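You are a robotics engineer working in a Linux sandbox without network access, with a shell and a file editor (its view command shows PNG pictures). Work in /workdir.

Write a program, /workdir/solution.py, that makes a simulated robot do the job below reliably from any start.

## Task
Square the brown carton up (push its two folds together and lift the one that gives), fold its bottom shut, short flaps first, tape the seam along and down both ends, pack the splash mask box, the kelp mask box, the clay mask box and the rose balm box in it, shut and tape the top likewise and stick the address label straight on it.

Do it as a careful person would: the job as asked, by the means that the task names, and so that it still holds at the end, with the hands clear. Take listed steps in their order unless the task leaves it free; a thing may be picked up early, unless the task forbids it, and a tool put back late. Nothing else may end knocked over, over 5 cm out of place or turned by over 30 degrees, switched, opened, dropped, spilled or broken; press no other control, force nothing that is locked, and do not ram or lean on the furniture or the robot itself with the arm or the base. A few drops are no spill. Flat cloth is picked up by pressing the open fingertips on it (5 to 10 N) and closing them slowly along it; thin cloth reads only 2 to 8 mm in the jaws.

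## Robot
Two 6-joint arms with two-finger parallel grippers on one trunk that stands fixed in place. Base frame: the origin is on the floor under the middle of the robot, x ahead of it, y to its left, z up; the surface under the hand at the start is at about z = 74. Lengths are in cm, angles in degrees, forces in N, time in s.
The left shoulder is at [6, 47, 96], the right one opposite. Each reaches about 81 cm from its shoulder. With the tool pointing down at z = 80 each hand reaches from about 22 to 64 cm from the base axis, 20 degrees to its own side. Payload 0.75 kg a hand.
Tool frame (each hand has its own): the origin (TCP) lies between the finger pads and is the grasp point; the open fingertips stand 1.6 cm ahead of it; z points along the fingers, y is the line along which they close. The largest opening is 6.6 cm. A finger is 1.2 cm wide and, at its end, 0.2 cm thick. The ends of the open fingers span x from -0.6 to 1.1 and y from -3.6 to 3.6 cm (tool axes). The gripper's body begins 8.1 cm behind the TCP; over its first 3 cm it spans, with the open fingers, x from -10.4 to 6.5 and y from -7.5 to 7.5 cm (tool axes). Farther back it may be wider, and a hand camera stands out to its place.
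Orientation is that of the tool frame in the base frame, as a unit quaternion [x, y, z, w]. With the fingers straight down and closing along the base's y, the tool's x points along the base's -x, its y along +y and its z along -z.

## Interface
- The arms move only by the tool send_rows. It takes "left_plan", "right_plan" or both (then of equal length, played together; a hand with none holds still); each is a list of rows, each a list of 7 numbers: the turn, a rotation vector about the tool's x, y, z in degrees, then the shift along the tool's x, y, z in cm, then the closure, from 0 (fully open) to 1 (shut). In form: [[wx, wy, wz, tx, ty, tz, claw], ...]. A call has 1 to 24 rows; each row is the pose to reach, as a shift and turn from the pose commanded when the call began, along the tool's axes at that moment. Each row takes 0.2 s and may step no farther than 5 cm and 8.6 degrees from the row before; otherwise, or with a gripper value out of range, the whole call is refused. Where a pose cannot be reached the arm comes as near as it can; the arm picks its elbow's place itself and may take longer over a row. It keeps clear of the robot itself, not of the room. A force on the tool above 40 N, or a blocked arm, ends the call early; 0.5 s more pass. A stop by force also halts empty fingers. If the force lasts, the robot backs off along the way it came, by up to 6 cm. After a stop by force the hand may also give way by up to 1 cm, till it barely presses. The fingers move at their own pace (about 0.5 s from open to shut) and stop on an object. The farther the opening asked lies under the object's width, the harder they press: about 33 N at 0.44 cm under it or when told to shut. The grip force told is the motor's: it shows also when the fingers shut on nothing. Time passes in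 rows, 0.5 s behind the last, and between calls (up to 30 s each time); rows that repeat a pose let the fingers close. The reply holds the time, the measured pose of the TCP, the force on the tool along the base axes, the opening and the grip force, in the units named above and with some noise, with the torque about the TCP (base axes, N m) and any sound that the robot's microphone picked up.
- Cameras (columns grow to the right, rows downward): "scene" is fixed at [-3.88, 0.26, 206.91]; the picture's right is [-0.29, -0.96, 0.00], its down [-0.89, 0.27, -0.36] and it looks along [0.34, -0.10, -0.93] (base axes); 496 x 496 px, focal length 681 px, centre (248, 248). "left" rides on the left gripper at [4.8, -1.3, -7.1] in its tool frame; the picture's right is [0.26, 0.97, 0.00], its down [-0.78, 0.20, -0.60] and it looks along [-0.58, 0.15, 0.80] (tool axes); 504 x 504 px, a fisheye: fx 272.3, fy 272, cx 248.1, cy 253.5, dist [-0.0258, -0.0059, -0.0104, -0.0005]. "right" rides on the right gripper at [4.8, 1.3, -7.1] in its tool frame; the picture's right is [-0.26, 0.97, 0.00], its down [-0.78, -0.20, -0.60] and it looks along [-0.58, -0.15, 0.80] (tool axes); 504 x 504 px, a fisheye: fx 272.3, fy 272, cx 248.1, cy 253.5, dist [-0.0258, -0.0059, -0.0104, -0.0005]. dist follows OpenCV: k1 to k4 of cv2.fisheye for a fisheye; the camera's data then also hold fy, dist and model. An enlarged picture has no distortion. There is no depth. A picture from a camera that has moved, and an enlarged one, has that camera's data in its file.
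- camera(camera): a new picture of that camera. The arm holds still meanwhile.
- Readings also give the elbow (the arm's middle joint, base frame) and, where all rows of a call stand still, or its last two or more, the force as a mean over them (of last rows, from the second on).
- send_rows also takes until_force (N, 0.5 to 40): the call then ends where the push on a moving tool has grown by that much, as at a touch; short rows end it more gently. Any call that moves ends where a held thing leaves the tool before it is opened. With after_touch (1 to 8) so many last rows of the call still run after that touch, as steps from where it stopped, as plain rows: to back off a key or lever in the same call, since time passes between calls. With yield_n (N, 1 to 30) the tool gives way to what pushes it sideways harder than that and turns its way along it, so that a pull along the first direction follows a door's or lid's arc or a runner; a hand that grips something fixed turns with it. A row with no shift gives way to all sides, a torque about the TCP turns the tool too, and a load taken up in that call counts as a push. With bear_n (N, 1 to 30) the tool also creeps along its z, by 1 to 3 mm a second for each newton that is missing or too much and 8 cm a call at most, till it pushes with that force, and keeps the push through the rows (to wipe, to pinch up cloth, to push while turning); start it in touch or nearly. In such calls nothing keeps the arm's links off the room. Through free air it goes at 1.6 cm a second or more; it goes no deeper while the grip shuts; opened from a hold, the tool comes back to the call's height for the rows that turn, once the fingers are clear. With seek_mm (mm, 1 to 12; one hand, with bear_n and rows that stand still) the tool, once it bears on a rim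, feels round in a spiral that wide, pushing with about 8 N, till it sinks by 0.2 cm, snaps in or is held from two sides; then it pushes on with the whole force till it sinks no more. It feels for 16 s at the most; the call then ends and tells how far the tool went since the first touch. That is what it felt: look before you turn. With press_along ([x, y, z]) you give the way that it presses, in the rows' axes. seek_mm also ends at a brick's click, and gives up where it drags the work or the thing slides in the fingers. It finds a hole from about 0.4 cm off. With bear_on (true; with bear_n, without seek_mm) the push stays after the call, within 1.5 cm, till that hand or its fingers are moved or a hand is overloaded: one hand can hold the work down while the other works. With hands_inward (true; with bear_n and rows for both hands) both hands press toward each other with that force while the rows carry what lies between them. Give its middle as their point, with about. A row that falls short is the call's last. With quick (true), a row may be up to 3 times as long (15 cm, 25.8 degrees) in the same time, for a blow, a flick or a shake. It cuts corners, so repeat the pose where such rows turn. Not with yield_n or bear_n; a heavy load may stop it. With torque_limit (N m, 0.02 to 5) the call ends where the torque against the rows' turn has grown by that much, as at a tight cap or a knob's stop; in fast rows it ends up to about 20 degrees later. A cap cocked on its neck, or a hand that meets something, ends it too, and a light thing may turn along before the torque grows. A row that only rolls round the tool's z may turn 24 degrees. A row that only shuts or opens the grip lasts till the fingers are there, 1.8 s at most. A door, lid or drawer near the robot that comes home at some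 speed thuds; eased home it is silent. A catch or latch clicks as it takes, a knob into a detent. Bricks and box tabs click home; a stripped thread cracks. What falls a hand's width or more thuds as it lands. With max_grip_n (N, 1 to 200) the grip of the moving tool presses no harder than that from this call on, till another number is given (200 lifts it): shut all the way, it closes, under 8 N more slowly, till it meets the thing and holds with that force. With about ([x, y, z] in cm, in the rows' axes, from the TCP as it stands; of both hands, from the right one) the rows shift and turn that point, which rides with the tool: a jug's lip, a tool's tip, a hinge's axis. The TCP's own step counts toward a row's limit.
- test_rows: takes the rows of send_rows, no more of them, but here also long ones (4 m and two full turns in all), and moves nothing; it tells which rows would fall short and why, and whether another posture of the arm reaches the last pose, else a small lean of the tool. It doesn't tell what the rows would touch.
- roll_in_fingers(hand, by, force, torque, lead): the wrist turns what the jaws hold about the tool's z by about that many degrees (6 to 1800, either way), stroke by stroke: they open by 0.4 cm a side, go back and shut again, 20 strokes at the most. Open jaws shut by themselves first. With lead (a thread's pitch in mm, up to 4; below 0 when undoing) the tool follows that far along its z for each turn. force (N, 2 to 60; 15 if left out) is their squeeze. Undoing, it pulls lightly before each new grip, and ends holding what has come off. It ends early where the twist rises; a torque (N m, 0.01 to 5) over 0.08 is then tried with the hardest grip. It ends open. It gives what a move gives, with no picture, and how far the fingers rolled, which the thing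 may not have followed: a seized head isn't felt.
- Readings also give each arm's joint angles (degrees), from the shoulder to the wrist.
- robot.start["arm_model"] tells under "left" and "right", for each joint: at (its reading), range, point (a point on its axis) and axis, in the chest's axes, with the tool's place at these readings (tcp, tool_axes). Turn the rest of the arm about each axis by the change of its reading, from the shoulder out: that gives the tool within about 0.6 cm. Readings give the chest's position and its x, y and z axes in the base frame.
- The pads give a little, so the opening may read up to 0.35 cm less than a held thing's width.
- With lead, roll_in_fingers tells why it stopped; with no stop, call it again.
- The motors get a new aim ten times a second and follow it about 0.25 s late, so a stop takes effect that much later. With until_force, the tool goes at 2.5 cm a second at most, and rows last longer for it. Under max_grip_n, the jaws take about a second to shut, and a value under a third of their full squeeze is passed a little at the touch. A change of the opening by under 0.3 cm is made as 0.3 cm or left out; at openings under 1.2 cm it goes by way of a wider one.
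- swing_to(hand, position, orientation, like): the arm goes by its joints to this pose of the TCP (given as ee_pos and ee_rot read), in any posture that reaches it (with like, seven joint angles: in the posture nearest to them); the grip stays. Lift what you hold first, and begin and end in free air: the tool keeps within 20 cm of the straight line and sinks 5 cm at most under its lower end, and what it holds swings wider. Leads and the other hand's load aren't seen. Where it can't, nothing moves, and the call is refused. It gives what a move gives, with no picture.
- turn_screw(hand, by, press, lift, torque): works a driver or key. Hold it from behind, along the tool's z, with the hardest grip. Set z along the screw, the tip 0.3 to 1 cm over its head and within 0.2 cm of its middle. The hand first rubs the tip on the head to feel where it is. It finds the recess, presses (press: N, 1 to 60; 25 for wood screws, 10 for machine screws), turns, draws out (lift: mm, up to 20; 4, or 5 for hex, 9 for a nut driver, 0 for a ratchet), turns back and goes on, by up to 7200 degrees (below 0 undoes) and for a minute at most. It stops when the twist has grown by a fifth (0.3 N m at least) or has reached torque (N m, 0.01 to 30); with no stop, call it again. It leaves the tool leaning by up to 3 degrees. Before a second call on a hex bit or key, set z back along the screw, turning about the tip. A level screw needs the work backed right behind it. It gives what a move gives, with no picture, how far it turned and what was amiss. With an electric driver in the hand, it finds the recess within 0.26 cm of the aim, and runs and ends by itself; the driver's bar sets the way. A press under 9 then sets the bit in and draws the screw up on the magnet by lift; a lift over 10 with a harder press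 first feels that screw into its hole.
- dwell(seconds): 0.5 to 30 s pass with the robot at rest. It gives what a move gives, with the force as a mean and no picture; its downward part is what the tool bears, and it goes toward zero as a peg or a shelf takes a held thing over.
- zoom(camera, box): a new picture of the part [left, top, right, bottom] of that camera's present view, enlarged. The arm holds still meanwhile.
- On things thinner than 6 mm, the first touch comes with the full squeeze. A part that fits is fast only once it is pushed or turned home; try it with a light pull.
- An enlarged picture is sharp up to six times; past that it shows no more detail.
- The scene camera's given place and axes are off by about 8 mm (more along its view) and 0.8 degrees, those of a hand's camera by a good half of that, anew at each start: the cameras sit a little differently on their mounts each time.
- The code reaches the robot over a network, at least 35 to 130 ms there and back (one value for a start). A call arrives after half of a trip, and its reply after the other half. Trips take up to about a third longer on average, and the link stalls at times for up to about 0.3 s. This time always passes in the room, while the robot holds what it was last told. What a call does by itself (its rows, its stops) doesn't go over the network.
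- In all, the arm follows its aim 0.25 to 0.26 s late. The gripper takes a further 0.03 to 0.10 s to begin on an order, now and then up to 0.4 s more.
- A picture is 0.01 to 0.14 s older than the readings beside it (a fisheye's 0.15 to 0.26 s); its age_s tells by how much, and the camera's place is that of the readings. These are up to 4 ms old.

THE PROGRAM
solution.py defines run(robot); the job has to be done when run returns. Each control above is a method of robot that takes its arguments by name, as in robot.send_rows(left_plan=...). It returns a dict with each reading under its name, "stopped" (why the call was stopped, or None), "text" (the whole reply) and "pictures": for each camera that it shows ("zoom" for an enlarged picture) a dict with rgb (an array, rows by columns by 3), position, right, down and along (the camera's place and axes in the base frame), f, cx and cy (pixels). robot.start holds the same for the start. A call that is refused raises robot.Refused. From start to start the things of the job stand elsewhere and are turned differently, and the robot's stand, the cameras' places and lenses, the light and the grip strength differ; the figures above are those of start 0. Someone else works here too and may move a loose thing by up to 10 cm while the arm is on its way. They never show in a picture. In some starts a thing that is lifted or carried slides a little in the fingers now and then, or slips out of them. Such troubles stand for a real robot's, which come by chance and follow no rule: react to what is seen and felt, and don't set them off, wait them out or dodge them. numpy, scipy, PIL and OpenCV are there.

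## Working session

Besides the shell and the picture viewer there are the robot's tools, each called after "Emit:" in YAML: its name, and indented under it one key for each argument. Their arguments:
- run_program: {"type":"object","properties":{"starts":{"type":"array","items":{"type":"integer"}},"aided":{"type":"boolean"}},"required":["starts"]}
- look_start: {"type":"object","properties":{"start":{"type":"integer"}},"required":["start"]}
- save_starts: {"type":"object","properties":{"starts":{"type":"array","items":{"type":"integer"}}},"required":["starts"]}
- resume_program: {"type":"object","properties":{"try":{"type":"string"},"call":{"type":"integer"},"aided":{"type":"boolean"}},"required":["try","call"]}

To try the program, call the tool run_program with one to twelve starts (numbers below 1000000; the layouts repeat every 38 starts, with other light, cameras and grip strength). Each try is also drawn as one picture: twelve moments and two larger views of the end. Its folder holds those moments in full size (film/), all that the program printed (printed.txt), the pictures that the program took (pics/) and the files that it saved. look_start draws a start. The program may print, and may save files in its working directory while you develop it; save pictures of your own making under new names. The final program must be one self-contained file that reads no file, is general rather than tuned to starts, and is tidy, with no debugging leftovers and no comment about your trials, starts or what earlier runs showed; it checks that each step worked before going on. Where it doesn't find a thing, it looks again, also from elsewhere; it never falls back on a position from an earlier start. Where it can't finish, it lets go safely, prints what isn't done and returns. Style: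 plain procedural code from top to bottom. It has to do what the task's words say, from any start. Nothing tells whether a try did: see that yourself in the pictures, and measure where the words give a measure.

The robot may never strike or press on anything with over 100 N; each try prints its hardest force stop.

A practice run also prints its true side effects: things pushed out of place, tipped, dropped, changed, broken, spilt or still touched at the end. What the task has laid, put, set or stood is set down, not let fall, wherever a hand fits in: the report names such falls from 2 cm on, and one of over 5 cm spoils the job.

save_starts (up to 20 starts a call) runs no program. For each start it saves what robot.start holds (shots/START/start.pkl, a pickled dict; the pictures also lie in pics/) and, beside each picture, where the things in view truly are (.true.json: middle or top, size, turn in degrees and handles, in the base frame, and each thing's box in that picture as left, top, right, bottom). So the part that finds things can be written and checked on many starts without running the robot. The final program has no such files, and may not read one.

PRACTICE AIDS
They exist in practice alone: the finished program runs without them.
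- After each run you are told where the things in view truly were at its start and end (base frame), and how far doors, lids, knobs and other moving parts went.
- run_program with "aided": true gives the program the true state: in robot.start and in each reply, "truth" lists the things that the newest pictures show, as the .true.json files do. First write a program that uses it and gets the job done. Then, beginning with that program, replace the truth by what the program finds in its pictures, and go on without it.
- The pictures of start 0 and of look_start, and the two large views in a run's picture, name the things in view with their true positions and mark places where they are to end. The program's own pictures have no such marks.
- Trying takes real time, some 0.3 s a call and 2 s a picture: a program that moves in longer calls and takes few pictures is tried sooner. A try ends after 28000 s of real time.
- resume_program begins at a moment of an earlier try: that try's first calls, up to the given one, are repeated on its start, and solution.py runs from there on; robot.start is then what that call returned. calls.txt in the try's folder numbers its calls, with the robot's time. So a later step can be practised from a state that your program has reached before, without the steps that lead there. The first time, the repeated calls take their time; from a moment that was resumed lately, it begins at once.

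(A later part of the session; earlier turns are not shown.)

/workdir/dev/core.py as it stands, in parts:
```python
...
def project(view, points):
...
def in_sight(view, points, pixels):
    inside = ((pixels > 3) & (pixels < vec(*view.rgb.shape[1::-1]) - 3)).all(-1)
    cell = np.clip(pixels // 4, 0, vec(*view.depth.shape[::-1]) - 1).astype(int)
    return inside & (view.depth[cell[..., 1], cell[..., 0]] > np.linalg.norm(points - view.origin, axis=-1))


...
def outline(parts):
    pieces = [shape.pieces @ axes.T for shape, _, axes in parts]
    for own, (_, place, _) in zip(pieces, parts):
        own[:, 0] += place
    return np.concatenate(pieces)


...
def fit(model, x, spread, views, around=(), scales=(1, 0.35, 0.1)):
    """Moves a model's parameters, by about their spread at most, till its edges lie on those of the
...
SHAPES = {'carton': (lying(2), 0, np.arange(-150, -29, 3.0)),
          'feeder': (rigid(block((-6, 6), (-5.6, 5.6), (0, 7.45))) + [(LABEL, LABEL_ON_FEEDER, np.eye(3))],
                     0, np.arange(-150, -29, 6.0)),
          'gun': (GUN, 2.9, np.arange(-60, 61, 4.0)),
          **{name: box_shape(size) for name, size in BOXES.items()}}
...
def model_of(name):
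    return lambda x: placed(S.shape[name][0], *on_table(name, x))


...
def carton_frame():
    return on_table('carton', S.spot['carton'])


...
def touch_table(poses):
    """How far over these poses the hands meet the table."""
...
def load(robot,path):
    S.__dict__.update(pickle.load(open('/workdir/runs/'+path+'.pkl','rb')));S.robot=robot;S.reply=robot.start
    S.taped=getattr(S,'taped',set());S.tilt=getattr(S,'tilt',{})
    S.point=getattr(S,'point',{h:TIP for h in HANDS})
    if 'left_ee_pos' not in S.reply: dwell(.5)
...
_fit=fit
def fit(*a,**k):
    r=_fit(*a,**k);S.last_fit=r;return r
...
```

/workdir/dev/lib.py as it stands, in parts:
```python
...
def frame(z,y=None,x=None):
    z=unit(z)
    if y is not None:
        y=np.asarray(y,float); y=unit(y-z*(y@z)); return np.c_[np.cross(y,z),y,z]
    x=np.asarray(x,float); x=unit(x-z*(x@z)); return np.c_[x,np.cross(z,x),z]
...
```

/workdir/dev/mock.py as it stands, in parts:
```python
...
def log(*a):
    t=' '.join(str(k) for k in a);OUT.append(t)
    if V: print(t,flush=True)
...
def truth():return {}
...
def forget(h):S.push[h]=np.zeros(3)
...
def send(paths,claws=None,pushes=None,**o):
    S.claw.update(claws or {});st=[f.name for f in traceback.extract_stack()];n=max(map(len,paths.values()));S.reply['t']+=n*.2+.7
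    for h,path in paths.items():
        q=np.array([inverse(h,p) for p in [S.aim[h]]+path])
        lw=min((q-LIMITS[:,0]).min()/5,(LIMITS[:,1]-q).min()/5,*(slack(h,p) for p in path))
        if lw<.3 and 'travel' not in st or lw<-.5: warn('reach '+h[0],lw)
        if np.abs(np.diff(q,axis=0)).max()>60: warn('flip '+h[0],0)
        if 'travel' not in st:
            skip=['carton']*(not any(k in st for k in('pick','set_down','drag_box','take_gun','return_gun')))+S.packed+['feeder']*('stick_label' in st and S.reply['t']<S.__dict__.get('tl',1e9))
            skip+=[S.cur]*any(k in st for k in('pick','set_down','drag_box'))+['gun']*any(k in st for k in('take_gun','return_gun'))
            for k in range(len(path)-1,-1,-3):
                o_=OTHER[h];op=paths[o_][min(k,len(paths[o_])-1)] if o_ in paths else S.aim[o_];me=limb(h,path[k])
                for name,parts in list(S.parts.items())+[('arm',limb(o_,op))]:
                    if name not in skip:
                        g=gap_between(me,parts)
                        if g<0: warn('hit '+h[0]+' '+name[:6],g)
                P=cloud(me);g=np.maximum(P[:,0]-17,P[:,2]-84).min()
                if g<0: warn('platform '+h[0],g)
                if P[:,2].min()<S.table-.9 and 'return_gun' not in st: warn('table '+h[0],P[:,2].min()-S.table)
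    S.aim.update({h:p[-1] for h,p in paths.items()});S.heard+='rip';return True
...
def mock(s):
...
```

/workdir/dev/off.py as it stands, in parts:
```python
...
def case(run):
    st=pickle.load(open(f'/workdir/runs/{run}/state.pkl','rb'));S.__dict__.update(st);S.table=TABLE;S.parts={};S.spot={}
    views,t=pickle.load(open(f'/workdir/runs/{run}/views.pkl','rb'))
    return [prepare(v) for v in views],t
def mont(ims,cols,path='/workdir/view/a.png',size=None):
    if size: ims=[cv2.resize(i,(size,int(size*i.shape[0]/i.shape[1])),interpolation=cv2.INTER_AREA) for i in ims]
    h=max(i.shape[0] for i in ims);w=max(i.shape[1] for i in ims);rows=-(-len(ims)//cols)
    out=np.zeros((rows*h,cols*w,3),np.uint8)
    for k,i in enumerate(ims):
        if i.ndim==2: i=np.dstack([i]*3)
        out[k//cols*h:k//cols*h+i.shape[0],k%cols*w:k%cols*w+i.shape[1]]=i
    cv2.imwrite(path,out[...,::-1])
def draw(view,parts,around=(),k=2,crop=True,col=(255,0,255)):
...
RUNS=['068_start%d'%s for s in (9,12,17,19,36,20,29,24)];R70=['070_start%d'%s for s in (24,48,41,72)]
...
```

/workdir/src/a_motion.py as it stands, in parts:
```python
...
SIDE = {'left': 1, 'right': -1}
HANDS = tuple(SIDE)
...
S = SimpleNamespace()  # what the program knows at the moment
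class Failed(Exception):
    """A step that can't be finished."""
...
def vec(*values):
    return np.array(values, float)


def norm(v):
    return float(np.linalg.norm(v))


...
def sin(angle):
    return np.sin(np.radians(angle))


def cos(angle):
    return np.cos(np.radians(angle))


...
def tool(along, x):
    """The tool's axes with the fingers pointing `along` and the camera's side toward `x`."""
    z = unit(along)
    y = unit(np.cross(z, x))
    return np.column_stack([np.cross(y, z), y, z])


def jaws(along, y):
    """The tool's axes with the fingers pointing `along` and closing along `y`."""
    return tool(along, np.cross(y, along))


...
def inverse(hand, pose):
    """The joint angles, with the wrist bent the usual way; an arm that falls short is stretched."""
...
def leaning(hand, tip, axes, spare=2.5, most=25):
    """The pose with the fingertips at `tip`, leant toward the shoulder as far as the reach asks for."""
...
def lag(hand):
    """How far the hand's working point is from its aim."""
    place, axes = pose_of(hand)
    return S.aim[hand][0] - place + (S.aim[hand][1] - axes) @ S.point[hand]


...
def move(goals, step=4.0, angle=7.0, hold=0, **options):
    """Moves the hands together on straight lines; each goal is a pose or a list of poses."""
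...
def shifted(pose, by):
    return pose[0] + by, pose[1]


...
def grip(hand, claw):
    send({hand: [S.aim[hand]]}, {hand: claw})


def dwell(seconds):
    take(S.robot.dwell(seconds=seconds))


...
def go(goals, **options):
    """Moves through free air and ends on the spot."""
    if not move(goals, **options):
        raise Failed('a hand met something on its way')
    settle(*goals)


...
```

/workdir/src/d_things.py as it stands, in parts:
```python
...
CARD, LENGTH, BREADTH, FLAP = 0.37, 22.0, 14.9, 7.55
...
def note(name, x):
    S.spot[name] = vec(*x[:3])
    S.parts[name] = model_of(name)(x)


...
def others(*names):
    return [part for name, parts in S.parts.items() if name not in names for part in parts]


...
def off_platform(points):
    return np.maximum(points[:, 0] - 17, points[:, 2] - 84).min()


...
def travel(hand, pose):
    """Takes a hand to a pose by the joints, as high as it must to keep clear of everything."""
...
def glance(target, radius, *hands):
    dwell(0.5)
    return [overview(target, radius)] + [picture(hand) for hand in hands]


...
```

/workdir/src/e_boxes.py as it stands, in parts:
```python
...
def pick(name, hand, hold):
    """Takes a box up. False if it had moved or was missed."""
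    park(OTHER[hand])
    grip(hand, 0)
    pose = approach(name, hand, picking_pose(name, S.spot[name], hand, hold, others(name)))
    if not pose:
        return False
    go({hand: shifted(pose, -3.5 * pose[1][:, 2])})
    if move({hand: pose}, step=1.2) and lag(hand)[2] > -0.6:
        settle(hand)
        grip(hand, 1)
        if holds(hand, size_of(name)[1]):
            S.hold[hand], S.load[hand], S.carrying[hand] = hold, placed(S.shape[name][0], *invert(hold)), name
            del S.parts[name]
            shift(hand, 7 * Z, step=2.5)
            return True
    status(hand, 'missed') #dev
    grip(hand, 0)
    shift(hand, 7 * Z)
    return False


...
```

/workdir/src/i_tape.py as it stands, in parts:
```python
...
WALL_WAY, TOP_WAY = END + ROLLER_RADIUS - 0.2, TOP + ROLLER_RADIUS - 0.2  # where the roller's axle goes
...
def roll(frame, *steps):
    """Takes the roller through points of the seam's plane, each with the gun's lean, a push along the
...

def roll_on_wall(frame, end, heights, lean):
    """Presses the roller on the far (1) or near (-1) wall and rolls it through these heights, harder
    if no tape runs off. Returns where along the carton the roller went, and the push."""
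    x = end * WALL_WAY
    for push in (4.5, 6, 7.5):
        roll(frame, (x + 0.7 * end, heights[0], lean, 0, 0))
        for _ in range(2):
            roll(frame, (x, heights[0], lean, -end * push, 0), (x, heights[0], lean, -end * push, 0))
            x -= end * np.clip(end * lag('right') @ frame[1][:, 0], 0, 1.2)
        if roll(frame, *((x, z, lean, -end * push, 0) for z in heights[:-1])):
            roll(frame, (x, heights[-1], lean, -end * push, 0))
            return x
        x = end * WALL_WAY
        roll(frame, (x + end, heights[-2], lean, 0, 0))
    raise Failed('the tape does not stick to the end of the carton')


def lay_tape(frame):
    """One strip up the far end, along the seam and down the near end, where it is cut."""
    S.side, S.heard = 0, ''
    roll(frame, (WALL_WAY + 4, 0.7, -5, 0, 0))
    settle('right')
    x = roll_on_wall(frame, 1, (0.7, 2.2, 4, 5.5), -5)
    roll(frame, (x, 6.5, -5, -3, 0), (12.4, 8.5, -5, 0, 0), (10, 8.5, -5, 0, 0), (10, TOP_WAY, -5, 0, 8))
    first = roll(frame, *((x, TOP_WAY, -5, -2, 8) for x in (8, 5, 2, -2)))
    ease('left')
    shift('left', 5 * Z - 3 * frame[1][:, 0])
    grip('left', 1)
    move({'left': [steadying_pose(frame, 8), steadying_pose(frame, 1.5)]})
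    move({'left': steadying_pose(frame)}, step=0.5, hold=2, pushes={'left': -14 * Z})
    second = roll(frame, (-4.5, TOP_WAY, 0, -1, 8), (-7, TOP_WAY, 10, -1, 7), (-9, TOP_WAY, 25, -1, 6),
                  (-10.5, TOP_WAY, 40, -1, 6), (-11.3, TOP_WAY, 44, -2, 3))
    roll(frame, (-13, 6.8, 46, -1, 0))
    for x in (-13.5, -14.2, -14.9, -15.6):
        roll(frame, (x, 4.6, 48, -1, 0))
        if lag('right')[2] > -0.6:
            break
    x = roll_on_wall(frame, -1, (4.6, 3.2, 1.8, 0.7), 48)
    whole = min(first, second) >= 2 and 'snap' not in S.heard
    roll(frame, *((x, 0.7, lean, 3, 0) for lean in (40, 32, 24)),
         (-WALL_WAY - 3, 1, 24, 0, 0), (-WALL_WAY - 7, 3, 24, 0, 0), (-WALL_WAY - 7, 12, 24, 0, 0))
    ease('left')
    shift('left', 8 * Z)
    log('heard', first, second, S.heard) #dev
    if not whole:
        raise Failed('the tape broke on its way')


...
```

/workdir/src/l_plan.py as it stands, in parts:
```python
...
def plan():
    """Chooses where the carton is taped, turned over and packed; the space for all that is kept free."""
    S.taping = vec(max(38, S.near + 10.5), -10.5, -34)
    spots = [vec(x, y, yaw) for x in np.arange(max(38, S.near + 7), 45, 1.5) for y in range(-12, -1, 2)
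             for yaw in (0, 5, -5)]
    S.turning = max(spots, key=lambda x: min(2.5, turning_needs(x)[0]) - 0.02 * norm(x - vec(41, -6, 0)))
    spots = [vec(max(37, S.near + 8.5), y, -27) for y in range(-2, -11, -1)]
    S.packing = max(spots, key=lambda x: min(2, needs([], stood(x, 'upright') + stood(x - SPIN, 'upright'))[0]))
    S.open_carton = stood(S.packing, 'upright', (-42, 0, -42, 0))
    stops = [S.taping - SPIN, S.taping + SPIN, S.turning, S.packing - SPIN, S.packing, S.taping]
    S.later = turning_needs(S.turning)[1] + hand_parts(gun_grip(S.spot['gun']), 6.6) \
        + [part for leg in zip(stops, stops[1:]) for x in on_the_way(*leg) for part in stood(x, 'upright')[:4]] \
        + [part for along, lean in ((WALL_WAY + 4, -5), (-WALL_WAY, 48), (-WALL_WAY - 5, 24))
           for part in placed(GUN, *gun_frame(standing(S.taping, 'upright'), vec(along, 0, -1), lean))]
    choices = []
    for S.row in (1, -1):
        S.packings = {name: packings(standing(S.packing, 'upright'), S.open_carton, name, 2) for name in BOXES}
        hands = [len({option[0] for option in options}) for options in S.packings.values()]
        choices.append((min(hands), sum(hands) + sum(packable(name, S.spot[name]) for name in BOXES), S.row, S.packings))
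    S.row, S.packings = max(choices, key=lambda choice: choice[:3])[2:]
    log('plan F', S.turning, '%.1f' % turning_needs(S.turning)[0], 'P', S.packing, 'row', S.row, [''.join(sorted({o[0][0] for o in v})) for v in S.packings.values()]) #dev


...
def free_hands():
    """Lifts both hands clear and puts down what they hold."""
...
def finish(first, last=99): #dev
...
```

View /workdir/view/a.png

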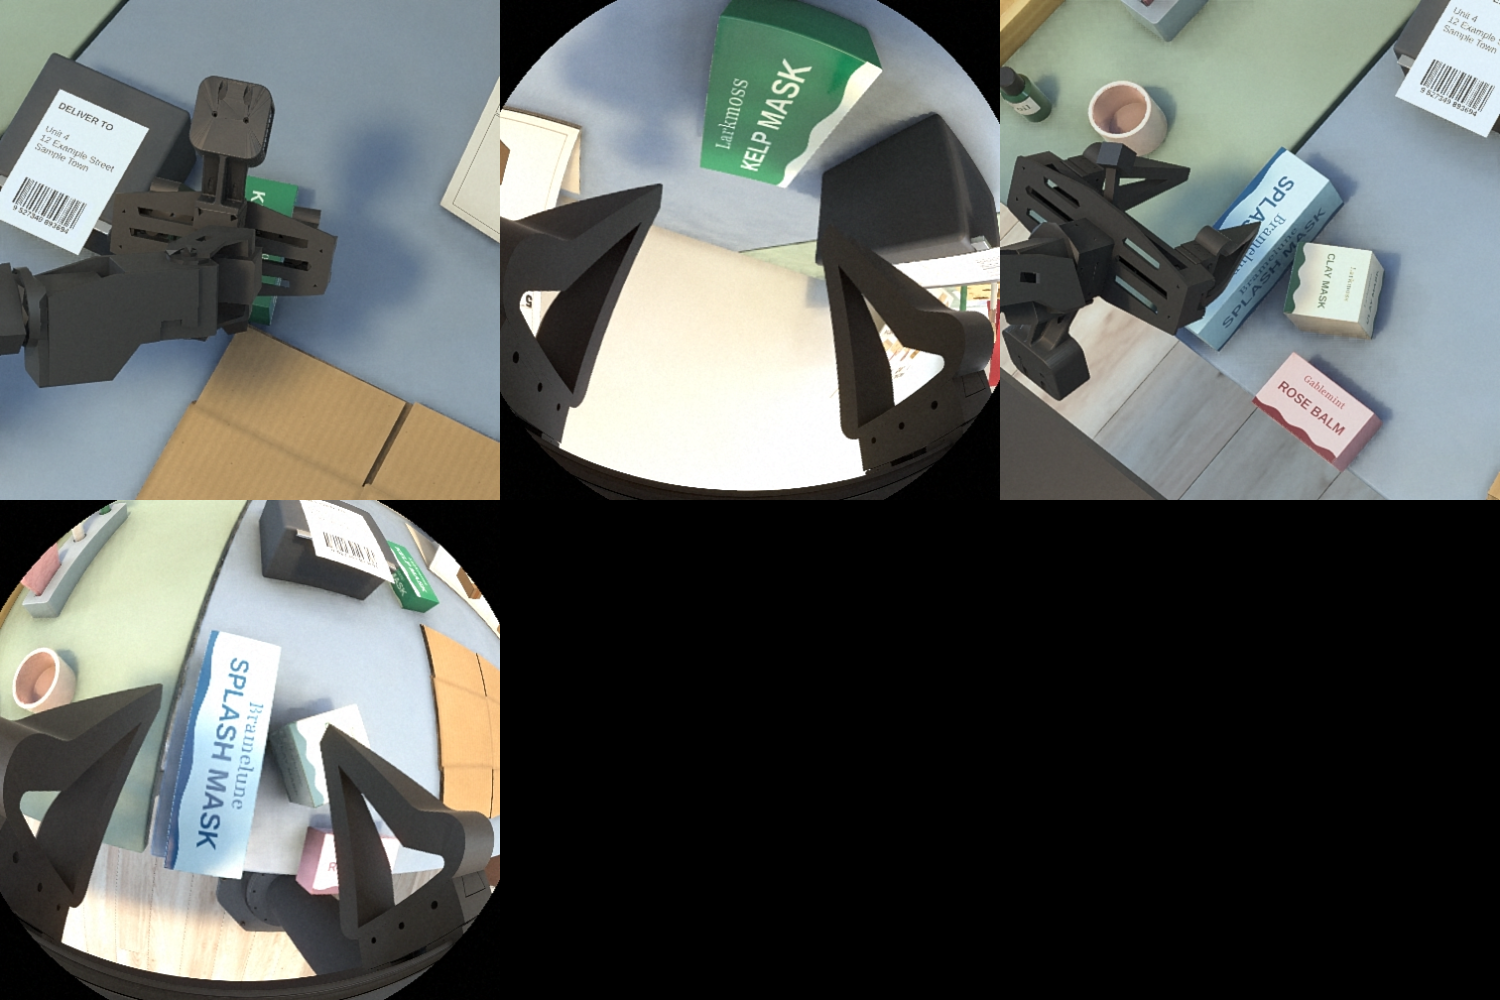

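```bash
cd /workdir; cat > /tmp/a.py <<'E'
exec(open('/workdir/dev/off.py').read())
ims=[]
for run in R70[:2]+RUNS[:2]:
    views,t=case(run);f=pickle.load(open('/workdir/dev/layouts.pkl','rb'))[int(run.split('start')[1])%38][0]['feeder'];S.shape=dict(SHAPES)
    x,s=fit(model_of('feeder'),f,(1,1,3),views);parts=model_of('feeder')(x)
    P=outline(parts);c=[]
    for v in views:
        px=project(v,P[:,0]);ok=in_sight(v,P[:,0],px)
        if ok.mean()>.9: c.append((np.ptp(px,axis=0).max(),v))
    c.sort(key=lambda k:-k[0]);ims+=[draw(v,parts,k=3) for _,v in c[:3]]
mont(ims[:6],3,size=400)
E
python3 /tmp/a.py
```

```text
(no output)
```

View /workdir/view/a.png

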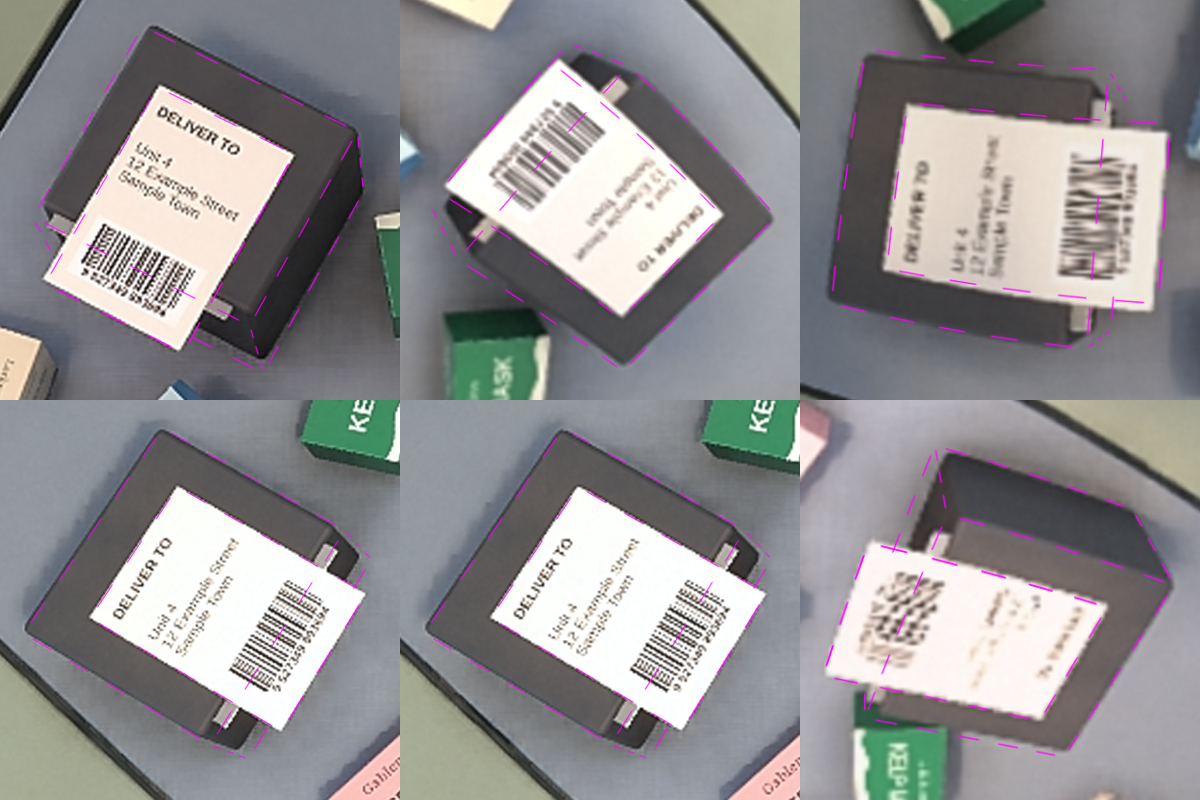

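```bash
cd /workdir; cat > dev/ed.py <<'E'
def sub(path, old, new, count=1):
    path='/workdir/src/'+path if '/' not in path else path
    s=open(path).read()
    assert s.count(old)>=1,(path,old[:60])
    open(path,'w').write(s.replace(old,new,count))
def cut(path, a, b, new):
    path='/workdir/src/'+path if '/' not in path else path
    s=open(path).read();i=s.index(a);j=s.index(b,i) if b else len(s)
    open(path,'w').write(s[:i]+new+s[j:])
E
python3 - <<'E'
exec(open('/workdir/dev/ed.py').read())
f='i_tape.py'
cut(f,'def roll_on_wall','def lay_tape','''def roll_on_wall(frame, end, heights, lean):
    """Presses the roller on the far (1) or near (-1) wall and rolls it through these heights, harder
    if no tape runs off. Returns where along the carton it went: the gun gives in the grip."""
    x = end * WALL_WAY
    for push in -end * vec(4, 5.5, 7):
        roll(frame, (x + 0.7 * end, heights[0], lean, 0, 0), *[(x, heights[0], lean, push, 0)] * 2)
        pressed = x - end * np.clip(end * lag('right') @ frame[1][:, 0], 0, 1.2)
        if roll(frame, *((pressed, z, lean, push, 0) for z in heights[:-1])):
            roll(frame, (pressed, heights[-1], lean, push, 0))
            return pressed
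        roll(frame, (x + end, heights[-2], lean, 0, 0))
    raise Failed('the tape does not stick to the end of the carton')


''')
sub(f,'''    roll(frame, (-13, 6.8, 46, -1, 0))
    for x in (-13.5, -14.2, -14.9, -15.6):
        roll(frame, (x, 4.6, 48, -1, 0))''','''    roll(frame, (-13, 6.8, 54, -1, 0))
    for x in (-13.5, -14.2, -14.9, -15.6):
        roll(frame, (x, 4.6, 68, -1, 0))''')
sub(f,"(4.6, 3.2, 1.8, 0.7), 48)","(4.6, 3.2, 1.8, 1), 68)")
sub(f,"*((x, 0.7, lean, 3, 0) for lean in (40, 32, 24))","*((x, 1, lean, 2.5, 0) for lean in (50, 36, 24))")
sub('l_plan.py',"max(38, S.near + 10.5)","max(40, S.near + 10.5)")
sub('d_things.py',"points[:, 0] - 17, points[:, 2] - 84","points[:, 0] - 17.7, points[:, 2] - 83.6")
sub('e_boxes.py',"go({hand: shifted(pose, -3.5 * pose[1][:, 2])})","go({hand: shifted(pose, 4 * tool(pose[1][:, 1], Z)[:, 0])})")
sub('e_boxes.py',"lag(hand)[2] > -0.6","lag(hand)[2] > -0.9")
sub('/workdir/dev/mock.py',"g=np.maximum(P[:,0]-17,P[:,2]-84).min()","g=off_platform(P)")
E
dev/mk.sh <<'E'
def ang():
    t=truth();c=t.get('brown carton');w=[v for n,v in t.items() if n.endswith('wall')]
    a=w[0]['now'] if w else -1
    return 'o%.0f/t%s'%(min(a,180-a),c['tilt'] if c else '?')
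def xpose(frame, hand, corner, out, up, P):
    s=SIDE[hand];pitch,lift,yside=P[hand]
    along = s * cos(pitch) * X - sin(pitch) * Z
    tip = -LENGTH / 2 * X if hand == 'left' else LENGTH / 2 * X + BREADTH * vec(cos(corner), 0, sin(corner) - sin(2))
    half=0.3 if yside else 0.85
    tip = tip - s * (half+0.1 + out) * X + (half * cos(pitch) + up + lift) * Z
    opts=[jaws(along,X),jaws(along,-X)] if yside else [tool(along,-s*X)]
    poses=[leaning(hand, frame[0] + frame[1] @ tip, frame[1] @ a, spare=1.5,most=12) for a in opts]
    return min(poses,key=lambda p:abs(inverse(hand,p)[5]))
def trial(L,R,dl,dr,F):
    P={'left':L,'right':R};tag=f'L{L} R{R} d{dl},{dr} F{F}:'.replace(' ','').replace('R',' R').replace('d',' d').replace('F',' F')
    fp=lambda h,c,o=0,u=0:xpose(carton_frame(),h,c,o,u,P)
    for h in HANDS: grip(h,1);travel(h,fp(h,2,2,9))
    x,sup=_fit(model_of('carton'),S.spot['carton'],(1.5,1.5,4),glance(carton_frame()[0],28,*HANDS),others('carton'));note('carton',x)
    o=[ang()];u=carton_frame()[1][:,0]
    level=touch_table({h:fp(h,2,1.5,-P[h][1]) for h in HANDS})
    go({h:fp(h,2,1.2,level[h]) for h in HANDS},step=.4)
    move({h:fp(h,2,-1,level[h]) for h in HANDS},step=.3,hold=1,pushes={'left':-dl/2*Z,'right':-dr*Z})
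    out={h:-1+SIDE[h]*lag(h)@u for h in HANDS};o.append('out%.1f,%.1f'%tuple(out.values()))
    for c in (2,4,7,7,7,7,12):
        goals={h:fp(h,c,out[h],level[h]) for h in HANDS}
        ok=move(goals,step=.5,hold=3 if c==2 else 0,pushes={'left':F*u-dl*Z,'right':-F*u-dr*Z*(c==2)})
        if not ok: o.append(f'STOP{c}');break
        if c==7: dwell(2)
        over=[h[0] for h in HANDS if norm(lag(h))>2.5]
        if c!=4: o.append(f'{c}:'+ang()+'/F%.0f'%(vec(*S.reply['right_contact_force'])@u))
        if over: o.append('OVER'+''.join(over));break
    move({h:fp(h,2,out[h],level[h]+.3) for h in HANDS},step=.6,hold=1,pushes={h:0*Z for h in HANDS})
    move({h:[fp(h,2,1.5,level[h]+.6),fp(h,2,2,9)] for h in HANDS},step=2)
    log('T',tag,*o)
def run(robot):
    t=robot.start['t']
    if t<600: load(robot,'100_start24/s3'); S.taping[0]=40; finish(4,4)
    elif t>1000: load(robot,'100_start0/s7'); S.taping[0]=40; finish(8)
    else:
        load(robot,'100_start13/s1')
        for h in HANDS: forget(h)
        for n,x in (('carton',(45.44,5.44,-80.77)),('splash mask box',(36.13,36.78,181)),('kelp mask box',(64.8,18.3,24.6)),('clay mask box',(37.5,29.4,119.6)),('rose balm box',(29.6,24.7,90))): note(n,vec(*x))
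        A,B,C,D=(72,.05,0),(60,.05,0),(72,.05,1),(66,.12,0)
        a,b,c,d=(70,.15,0),(64,.4,0),(55,.15,0),(70,.4,1)
        for t in [(A,a,5,2,13),(D,b,0,0,13),(A,b,5,0,13),(A,c,5,0,13),(B,a,5,0,13),(C,d,4,0,13),(A,a,5,2,15),(D,b,0,0,15),(A,b,5,0,15),(A,c,5,0,15),(C,d,4,0,15),(A,a,5,2,17),(A,b,5,0,17),(A,a,5,2,18.5)]:
            try: trial(*t)
            except Failed as e: log('T',t,'failed',e);free_hands()
E
```

```text
(no output)
```

Emit:
resume_program:
  try: "103_start24"
  call: 322
  aided: true

```text
start 24: the program ran to its end; ended at 973 s after 314 calls; force stops 0; side effects: none; picture: runs/105_start24/film.png
truly, at the start (base frame, cm): brown carton middle [46.2, -3.3, 74.2], turned -90.0 degrees; splash mask box middle [47.6, 17.2, 76.3], turned 78.0 degrees; brown carton inside top [41.2, -3.3, 81.8], turned -90.0 degrees; kelp mask box middle [65.0, 14.0, 75.8], turned 129.0 degrees; clay mask box middle [46.6, 33.3, 76.3], turned -170.0 degrees; rose balm box middle [32.3, 23.3, 75.6], turned 86.0 degrees; address label middle [57.7, 27.8, 81.5], turned -90.0 degrees; brown carton front bottom flap middle [36.8, -3.3, 74.2], turned to 0.0 degrees (shut 90.0, open 0.0); brown carton back bottom flap middle [36.8, -18.2, 75.1], turned to 0.0 degrees (shut 90.0, open 0.0); brown carton left bottom flap middle [37.2, 0.3, 74.8], turned to 0.0 degrees (shut 90.0, open 0.0); brown carton back wall middle [46.2, -18.2, 75.1], turned to 178.0 degrees (shut 90.0, open 0.0); brown carton left wall middle [46.2, 0.3, 74.8], turned to 2.0 degrees (shut 90.0, open 0.0); label feeder middle [60.3, 27.7, 77.7], turned -90.0 degrees; small pink bowl middle [38.2, 51.7, 75.8], turned -90.0 degrees; brown carton front top flap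 middle [55.6, -3.3, 74.2], turned to 0.0 degrees (shut 90.0, open 0.0); brown carton left top flap middle [55.2, 0.3, 74.8], turned to 0.0 degrees (shut 90.0, open 0.0)
truly, at the end (base frame, cm): brown carton middle [35.9, -16.6, 87.1], turned -33.0 degrees; splash mask box middle [34.9, 32.7, 76.3], turned 151.0 degrees; brown carton inside top [40.0, -10.2, 92.1], turned -33.0 degrees; kelp mask box middle [65.0, 14.0, 75.8], turned 129.0 degrees; clay mask box middle [46.6, 33.3, 76.3], turned -170.0 degrees; rose balm box middle [32.3, 23.3, 75.6], turned 86.0 degrees; address label middle [57.7, 27.8, 81.5], turned -90.0 degrees; kelp oil vial middle [34.7, 59.2, 76.8], turned -90.0 degrees; pink massage stone middle [48.2, 56.8, 78.5], turned -90.0 degrees; small pink bowl middle [38.2, 51.7, 75.8], turned -90.0 degrees; white clay brush middle [54.5, 56.7, 81.0], turned -90.0 degrees; jade face roller middle [60.1, 56.8, 80.8], turned -90.0 degrees; red tape gun middle [50.1, -44.6, 76.9], turned 8.0 degrees; drying stand middle [53.7, 56.7, 75.5], turned -90.0 degrees; bamboo tray middle [47.7, 75.2, 75.5], turned -90.0 degrees
truly, parts that move: brown carton front bottom flap turns from 90 (shut) to 0 (open) degrees: 0 at the start, 0 to 90.4 on the way, 90.3 at the end; brown carton back bottom flap turns from 90 (shut) to 0 (open) degrees: 0 at the start, 0 to 90.4 on the way, 90.3 at the end; brown carton left bottom flap turns from 90 (shut) to 0 (open) degrees: 0 at the start, 0 to 91.2 on the way, 90.8 at the end; brown carton back wall turns from 90 (shut) to 0 (open) degrees: 178 at the start, 90 to 178 on the way, 90 at the end; brown carton left wall turns from 90 (shut) to 0 (open) degrees: 2 at the start, 2 to 90 on the way, 90 at the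 end; brown carton front top flap turns from 90 (shut) to 0 (open) degrees: 0 at the start, 0 to 1.7 on the way, 0.1 at the end; brown carton left top flap turns from 90 (shut) to 0 (open) degrees: 0 at the start, 0 to 0 on the way, -0 at the end; brown carton right bottom flap turns from 90 (shut) to 0 (open) degrees: 90.4 at the start, 90.2 to 90.7 on the way, 90.6 at the end
Trouble: the tape gun caught on something.
SAVED s4 965.1
The carton is packed, taped and labelled.
```

Emit:
resume_program:
  try: "104_start0"
  call: 898
  aided: true

```text
start 0: the program ran to its end; ended at 1761 s after 222 calls; force stops 0; side effects: none; picture: runs/106_start0/film.png
truly, at the start (base frame, cm): brown carton middle [37.4, -19.7, 74.2], turned -78.0 degrees; splash mask box middle [35.0, -3.0, 76.3], turned -2.0 degrees; brown carton inside top [32.5, -20.7, 81.8], turned -78.0 degrees; kelp mask box middle [60.9, -9.9, 75.8], turned 71.0 degrees; clay mask box middle [35.3, 8.9, 76.3], turned 40.0 degrees; rose balm box middle [31.0, 23.2, 75.6], turned 79.0 degrees; address label middle [53.8, 14.7, 81.5], turned -104.0 degrees; brown carton left wall middle [36.7, -16.2, 74.8], turned to 2.0 degrees (shut 90.0, open 0.0); brown carton left bottom flap middle [27.9, -18.1, 74.8], turned to 0.0 degrees (shut 90.0, open 0.0); brown carton front bottom flap middle [28.2, -21.6, 74.2], turned to 0.0 degrees (shut 90.0, open 0.0); brown carton back wall middle [40.4, -34.4, 75.1], turned to 178.0 degrees (shut 90.0, open 0.0); brown carton left top flap middle [45.5, -14.4, 74.8], turned to 0.0 degrees (shut 90.0, open 0.0); brown carton back bottom flap middle [31.3, -36.3, 75.1], turned to 0.0 degrees (shut 90.0, open 0.0); brown carton front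 top flap middle [46.6, -17.8, 74.2], turned to 0.0 degrees (shut 90.0, open 0.0); brown carton back top flap middle [49.6, -32.4, 75.1], turned to 0.0 degrees (shut 90.0, open 0.0); label feeder middle [56.4, 14.1, 77.7], turned -104.0 degrees
truly, at the end (base frame, cm): brown carton middle [35.1, -15.5, 79.7], turned 145.0 degrees; brown carton inside top [39.5, -9.2, 74.8], turned 145.0 degrees; address label middle [41.3, -6.2, 85.6], turned -125.0 degrees; red tape gun middle [42.6, -52.2, 76.9], turned 12.0 degrees; small pink bowl middle [33.2, 36.7, 75.8], turned -90.0 degrees
truly, parts that move: brown carton left wall turns from 90 (shut) to 0 (open) degrees: 2 at the start, 2 to 90.5 on the way, 90.5 at the end; brown carton left bottom flap turns from 90 (shut) to 0 (open) degrees: 0 at the start, 0 to 89.8 on the way, 89.7 at the end; brown carton front bottom flap turns from 90 (shut) to 0 (open) degrees: 0 at the start, 0 to 90 on the way, 90 at the end; brown carton back wall turns from 90 (shut) to 0 (open) degrees: 178 at the start, 89.5 to 178 on the way, 89.5 at the end; brown carton left top flap turns from 90 (shut) to 0 (open) degrees: 0 at the start, 0 to 90 on the way, 90 at the end; brown carton back bottom flap turns from 90 (shut) to 0 (open) degrees: 0 at the start, 0 to 90 on the way, 90 at the end; brown carton front top flap turns from 90 (shut) to 0 (open) degrees: 0 at the start, 0 to 90.1 on the way, 90 at the end; brown carton back top flap turns from 90 (shut) to 0 (open) degrees: 0 at the start, 0 to 90.3 on the way, 90.3 at the end
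SAVED s8 1671.0
SAVED s9 1753.8
The carton is packed, taped and labelled.
```

```bash
cd /workdir; tail -2 runs/102_start13/calls.txt
```

```text
425 654.4 s send_rows
426 655.4 s send_rows
```

```bash
cd /workdir; wc -l src/*.py dev/*; ls runs | tail -15; cat dev/mk.sh; cat dev/dev.py
```

```text
    375 src/a_motion.py
    299 src/b_vision.py
    128 src/c_fit.py
    276 src/d_things.py
    175 src/e_boxes.py
    216 src/f_carton.py
     82 src/g_flaps.py
    102 src/h_over.py
    195 src/i_tape.py
    117 src/j_pack.py
     94 src/k_label.py
    188 src/l_plan.py
      3 dev/at.sh
     85 dev/ba.py
     37 dev/choose.py
      8 dev/col.py
   2307 dev/core.py
     60 dev/dev.py
      9 dev/ed.py
     20 dev/fitk.py
      3 dev/g.sh
     19 dev/hand.py
     23 dev/io2.py
     14 dev/kfit.py
     47 dev/kin.py
      2 dev/l.sh
      4 dev/last.sh
     23 dev/lay.py
    270 dev/layouts.pkl
    330 dev/lib.py
     22 dev/maps.py
      3 dev/mk.sh
     96 dev/mock.py
      6 dev/mocks.sh
     10 dev/mont.py
     20 dev/mont0.py
     39 dev/off.py
     11 dev/pics.py
     24 dev/search1.py
     10 dev/search2.py
      0 dev/src_ctx9
      6 dev/tape_util.py
   5758 total
097_start24
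098_start24
099_start24
100_start0
100_start13
100_start24
100_start36
101_start13
101_start3
101_start36
102_start13
103_start24
104_start0
105_start24
106_start0
#!/bin/bash
# usage: mk.sh < experiment
cd /workdir; cat src/*.py dev/dev.py > dev/core.py; cat dev/core.py - > solution.py; python3 -m py_compile solution.py; python3 -m pyflakes solution.py 2>/dev/null | grep -i undefined


# ======== dev only
import pickle,time,os
np.set_printoptions(precision=2,suppress=True,linewidth=170)
def save(name='state'):
    dwell(.5);pickle.dump({k:v for k,v in S.__dict__.items() if k not in ('robot','reply')},open(name+'.pkl','wb'));print('SAVED',name,S.reply['t'])
def load(robot,path):
    S.__dict__.update(pickle.load(open('/workdir/runs/'+path+'.pkl','rb')));S.robot=robot;S.reply=robot.start
    S.taped=getattr(S,'taped',set());S.tilt=getattr(S,'tilt',{})
    S.point=getattr(S,'point',{h:TIP for h in HANDS})
    if 'left_ee_pos' not in S.reply: dwell(.5)
def slim(v):
    return SimpleNamespace(**{k:x for k,x in v.__dict__.items() if k not in ('tone','depth')})
def truth(cams=('scene',)):
    t={}
    for c in cams: t.update({k['name']:k for k in S.robot.camera(camera=c).get('truth') or []})
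    return t
def log(*a):
    with open('log.txt','a') as f: print(*a,file=f)
def tell(tag='',cams=('scene',)):
    t=truth(cams);o=[]
    for n,v in t.items():
        w=n.split()
        if n=='brown carton': o.insert(0,f"C{v['centre']}y{v['yaw']:.0f}t{v['tilt']}")
        elif n.startswith('brown carton') and 'now' in v and abs(v['now'])>1.5: o.append(''.join(k[0] for k in [w[2].replace('back','k')]+w[3:])+f"={v['now']:.0f}")
    log(tag,S.reply['t'],' '.join(o[:1]+sorted(o[1:])))
def status(h,tag=''):
    log(f"{tag} t{S.reply['t']} {h[0]} tip{tip_of(h)} lag{lag(h)} r{rotvec(pose_of(h)[1]@S.aim[h][1].T).round(1)} push{S.push[h].round(1)} F{vec(*S.reply[h+'_contact_force'])} w{width(h)} q{joints(h).round(0)}",(S.reply['stopped'] or '')[:30])
_take=take
def take(r):
    _take(r)
    odd={k:v for k,v in r.items() if k not in ('text','pictures','truth','t') and v is not None and not any(w in k for w in ('ee_','force','torque','width','joint','elbow','chest','still press','stops so far','stopped in'))}
    if odd and odd!={'heard':'rip'}: log('  !',r['t'],str(odd)[:170])
_fit=fit
def fit(*a,**k):
    r=_fit(*a,**k);S.last_fit=r;return r
_confirm=confirm
def confirm(name,views):
    x=S.spot[name];ok=_confirm(name,views);log('confirm',S.reply['t'],name[:6],ok,S.spot[name],'d',S.spot[name]-x,'%.2f'%S.last_fit[1]);return ok
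_see=see_carton
def see_carton(*a,**k):
    v=_see(*a,**k);log('see',S.reply['t'],S.spot['carton'],'corner %.1f'%S.corner,np.round(S.upper),'%.2f'%S.last_fit[1]);tell('   true');return v
def true_gun(t):
    from scipy.optimize import least_squares
    d=vec(*t['handles'][0])-vec(*t['centre'])
    def res(w):
        M=turn(w);A=M[:,0];y=heading(t['yaw'])
        return np.r_[(M@vec(-9.34,-1.7,0)-d)/.05,(np.degrees(np.arccos(np.clip(M[2,2],-1,1)))-t['tilt'])/.3,(A[0]*y[1]-A[1]*y[0])/(.005*np.hypot(*A[:2])+.002)]
    M=turn(least_squares(res,rotvec(held_gun()[1])).x)
    return vec(*t['centre'])+M@vec(3.15,.77,0),M
def where(tag='',cams=('scene','right','left')):
    t={}
    for c in cams:
        t.update(truth((c,)))
        if 'red tape gun' in t and 'brown carton inside top' in t: break
    if 'brown carton inside top' in t: k=t['brown carton inside top'];S.true_frame=vec(*k['centre'][:2],74+STANCES[S.stance]),about_z(carton_frame()[1][0,0]*0+S.spot['carton'][2]+wrap(k['yaw']-S.spot['carton'][2],180))
    if 'red tape gun' not in t: return log(tag,'no truth')
    c,M=true_gun(t['red tape gun']);F=getattr(S,'true_frame',carton_frame());r=F[1].T@(c+M@ROLLER-F[0]);G=F[1].T@M;f=carton_frame()
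    log(tag,r.round(1),'L%.0f'%np.degrees(np.arctan2(G[0,0],-G[2,0])),'ax',np.degrees(G[::2,2]).round(),'mine',(f[1].T@(attach(held_gun(),(ROLLER,np.eye(3)))[0]-f[0])).round(1),'F',(f[1].T@vec(*S.reply['right_contact_force'])).round(),'w',width('right'),S.heard[-8:]);S.heard=''wc: dev/src_ctx9: Is a directory
```

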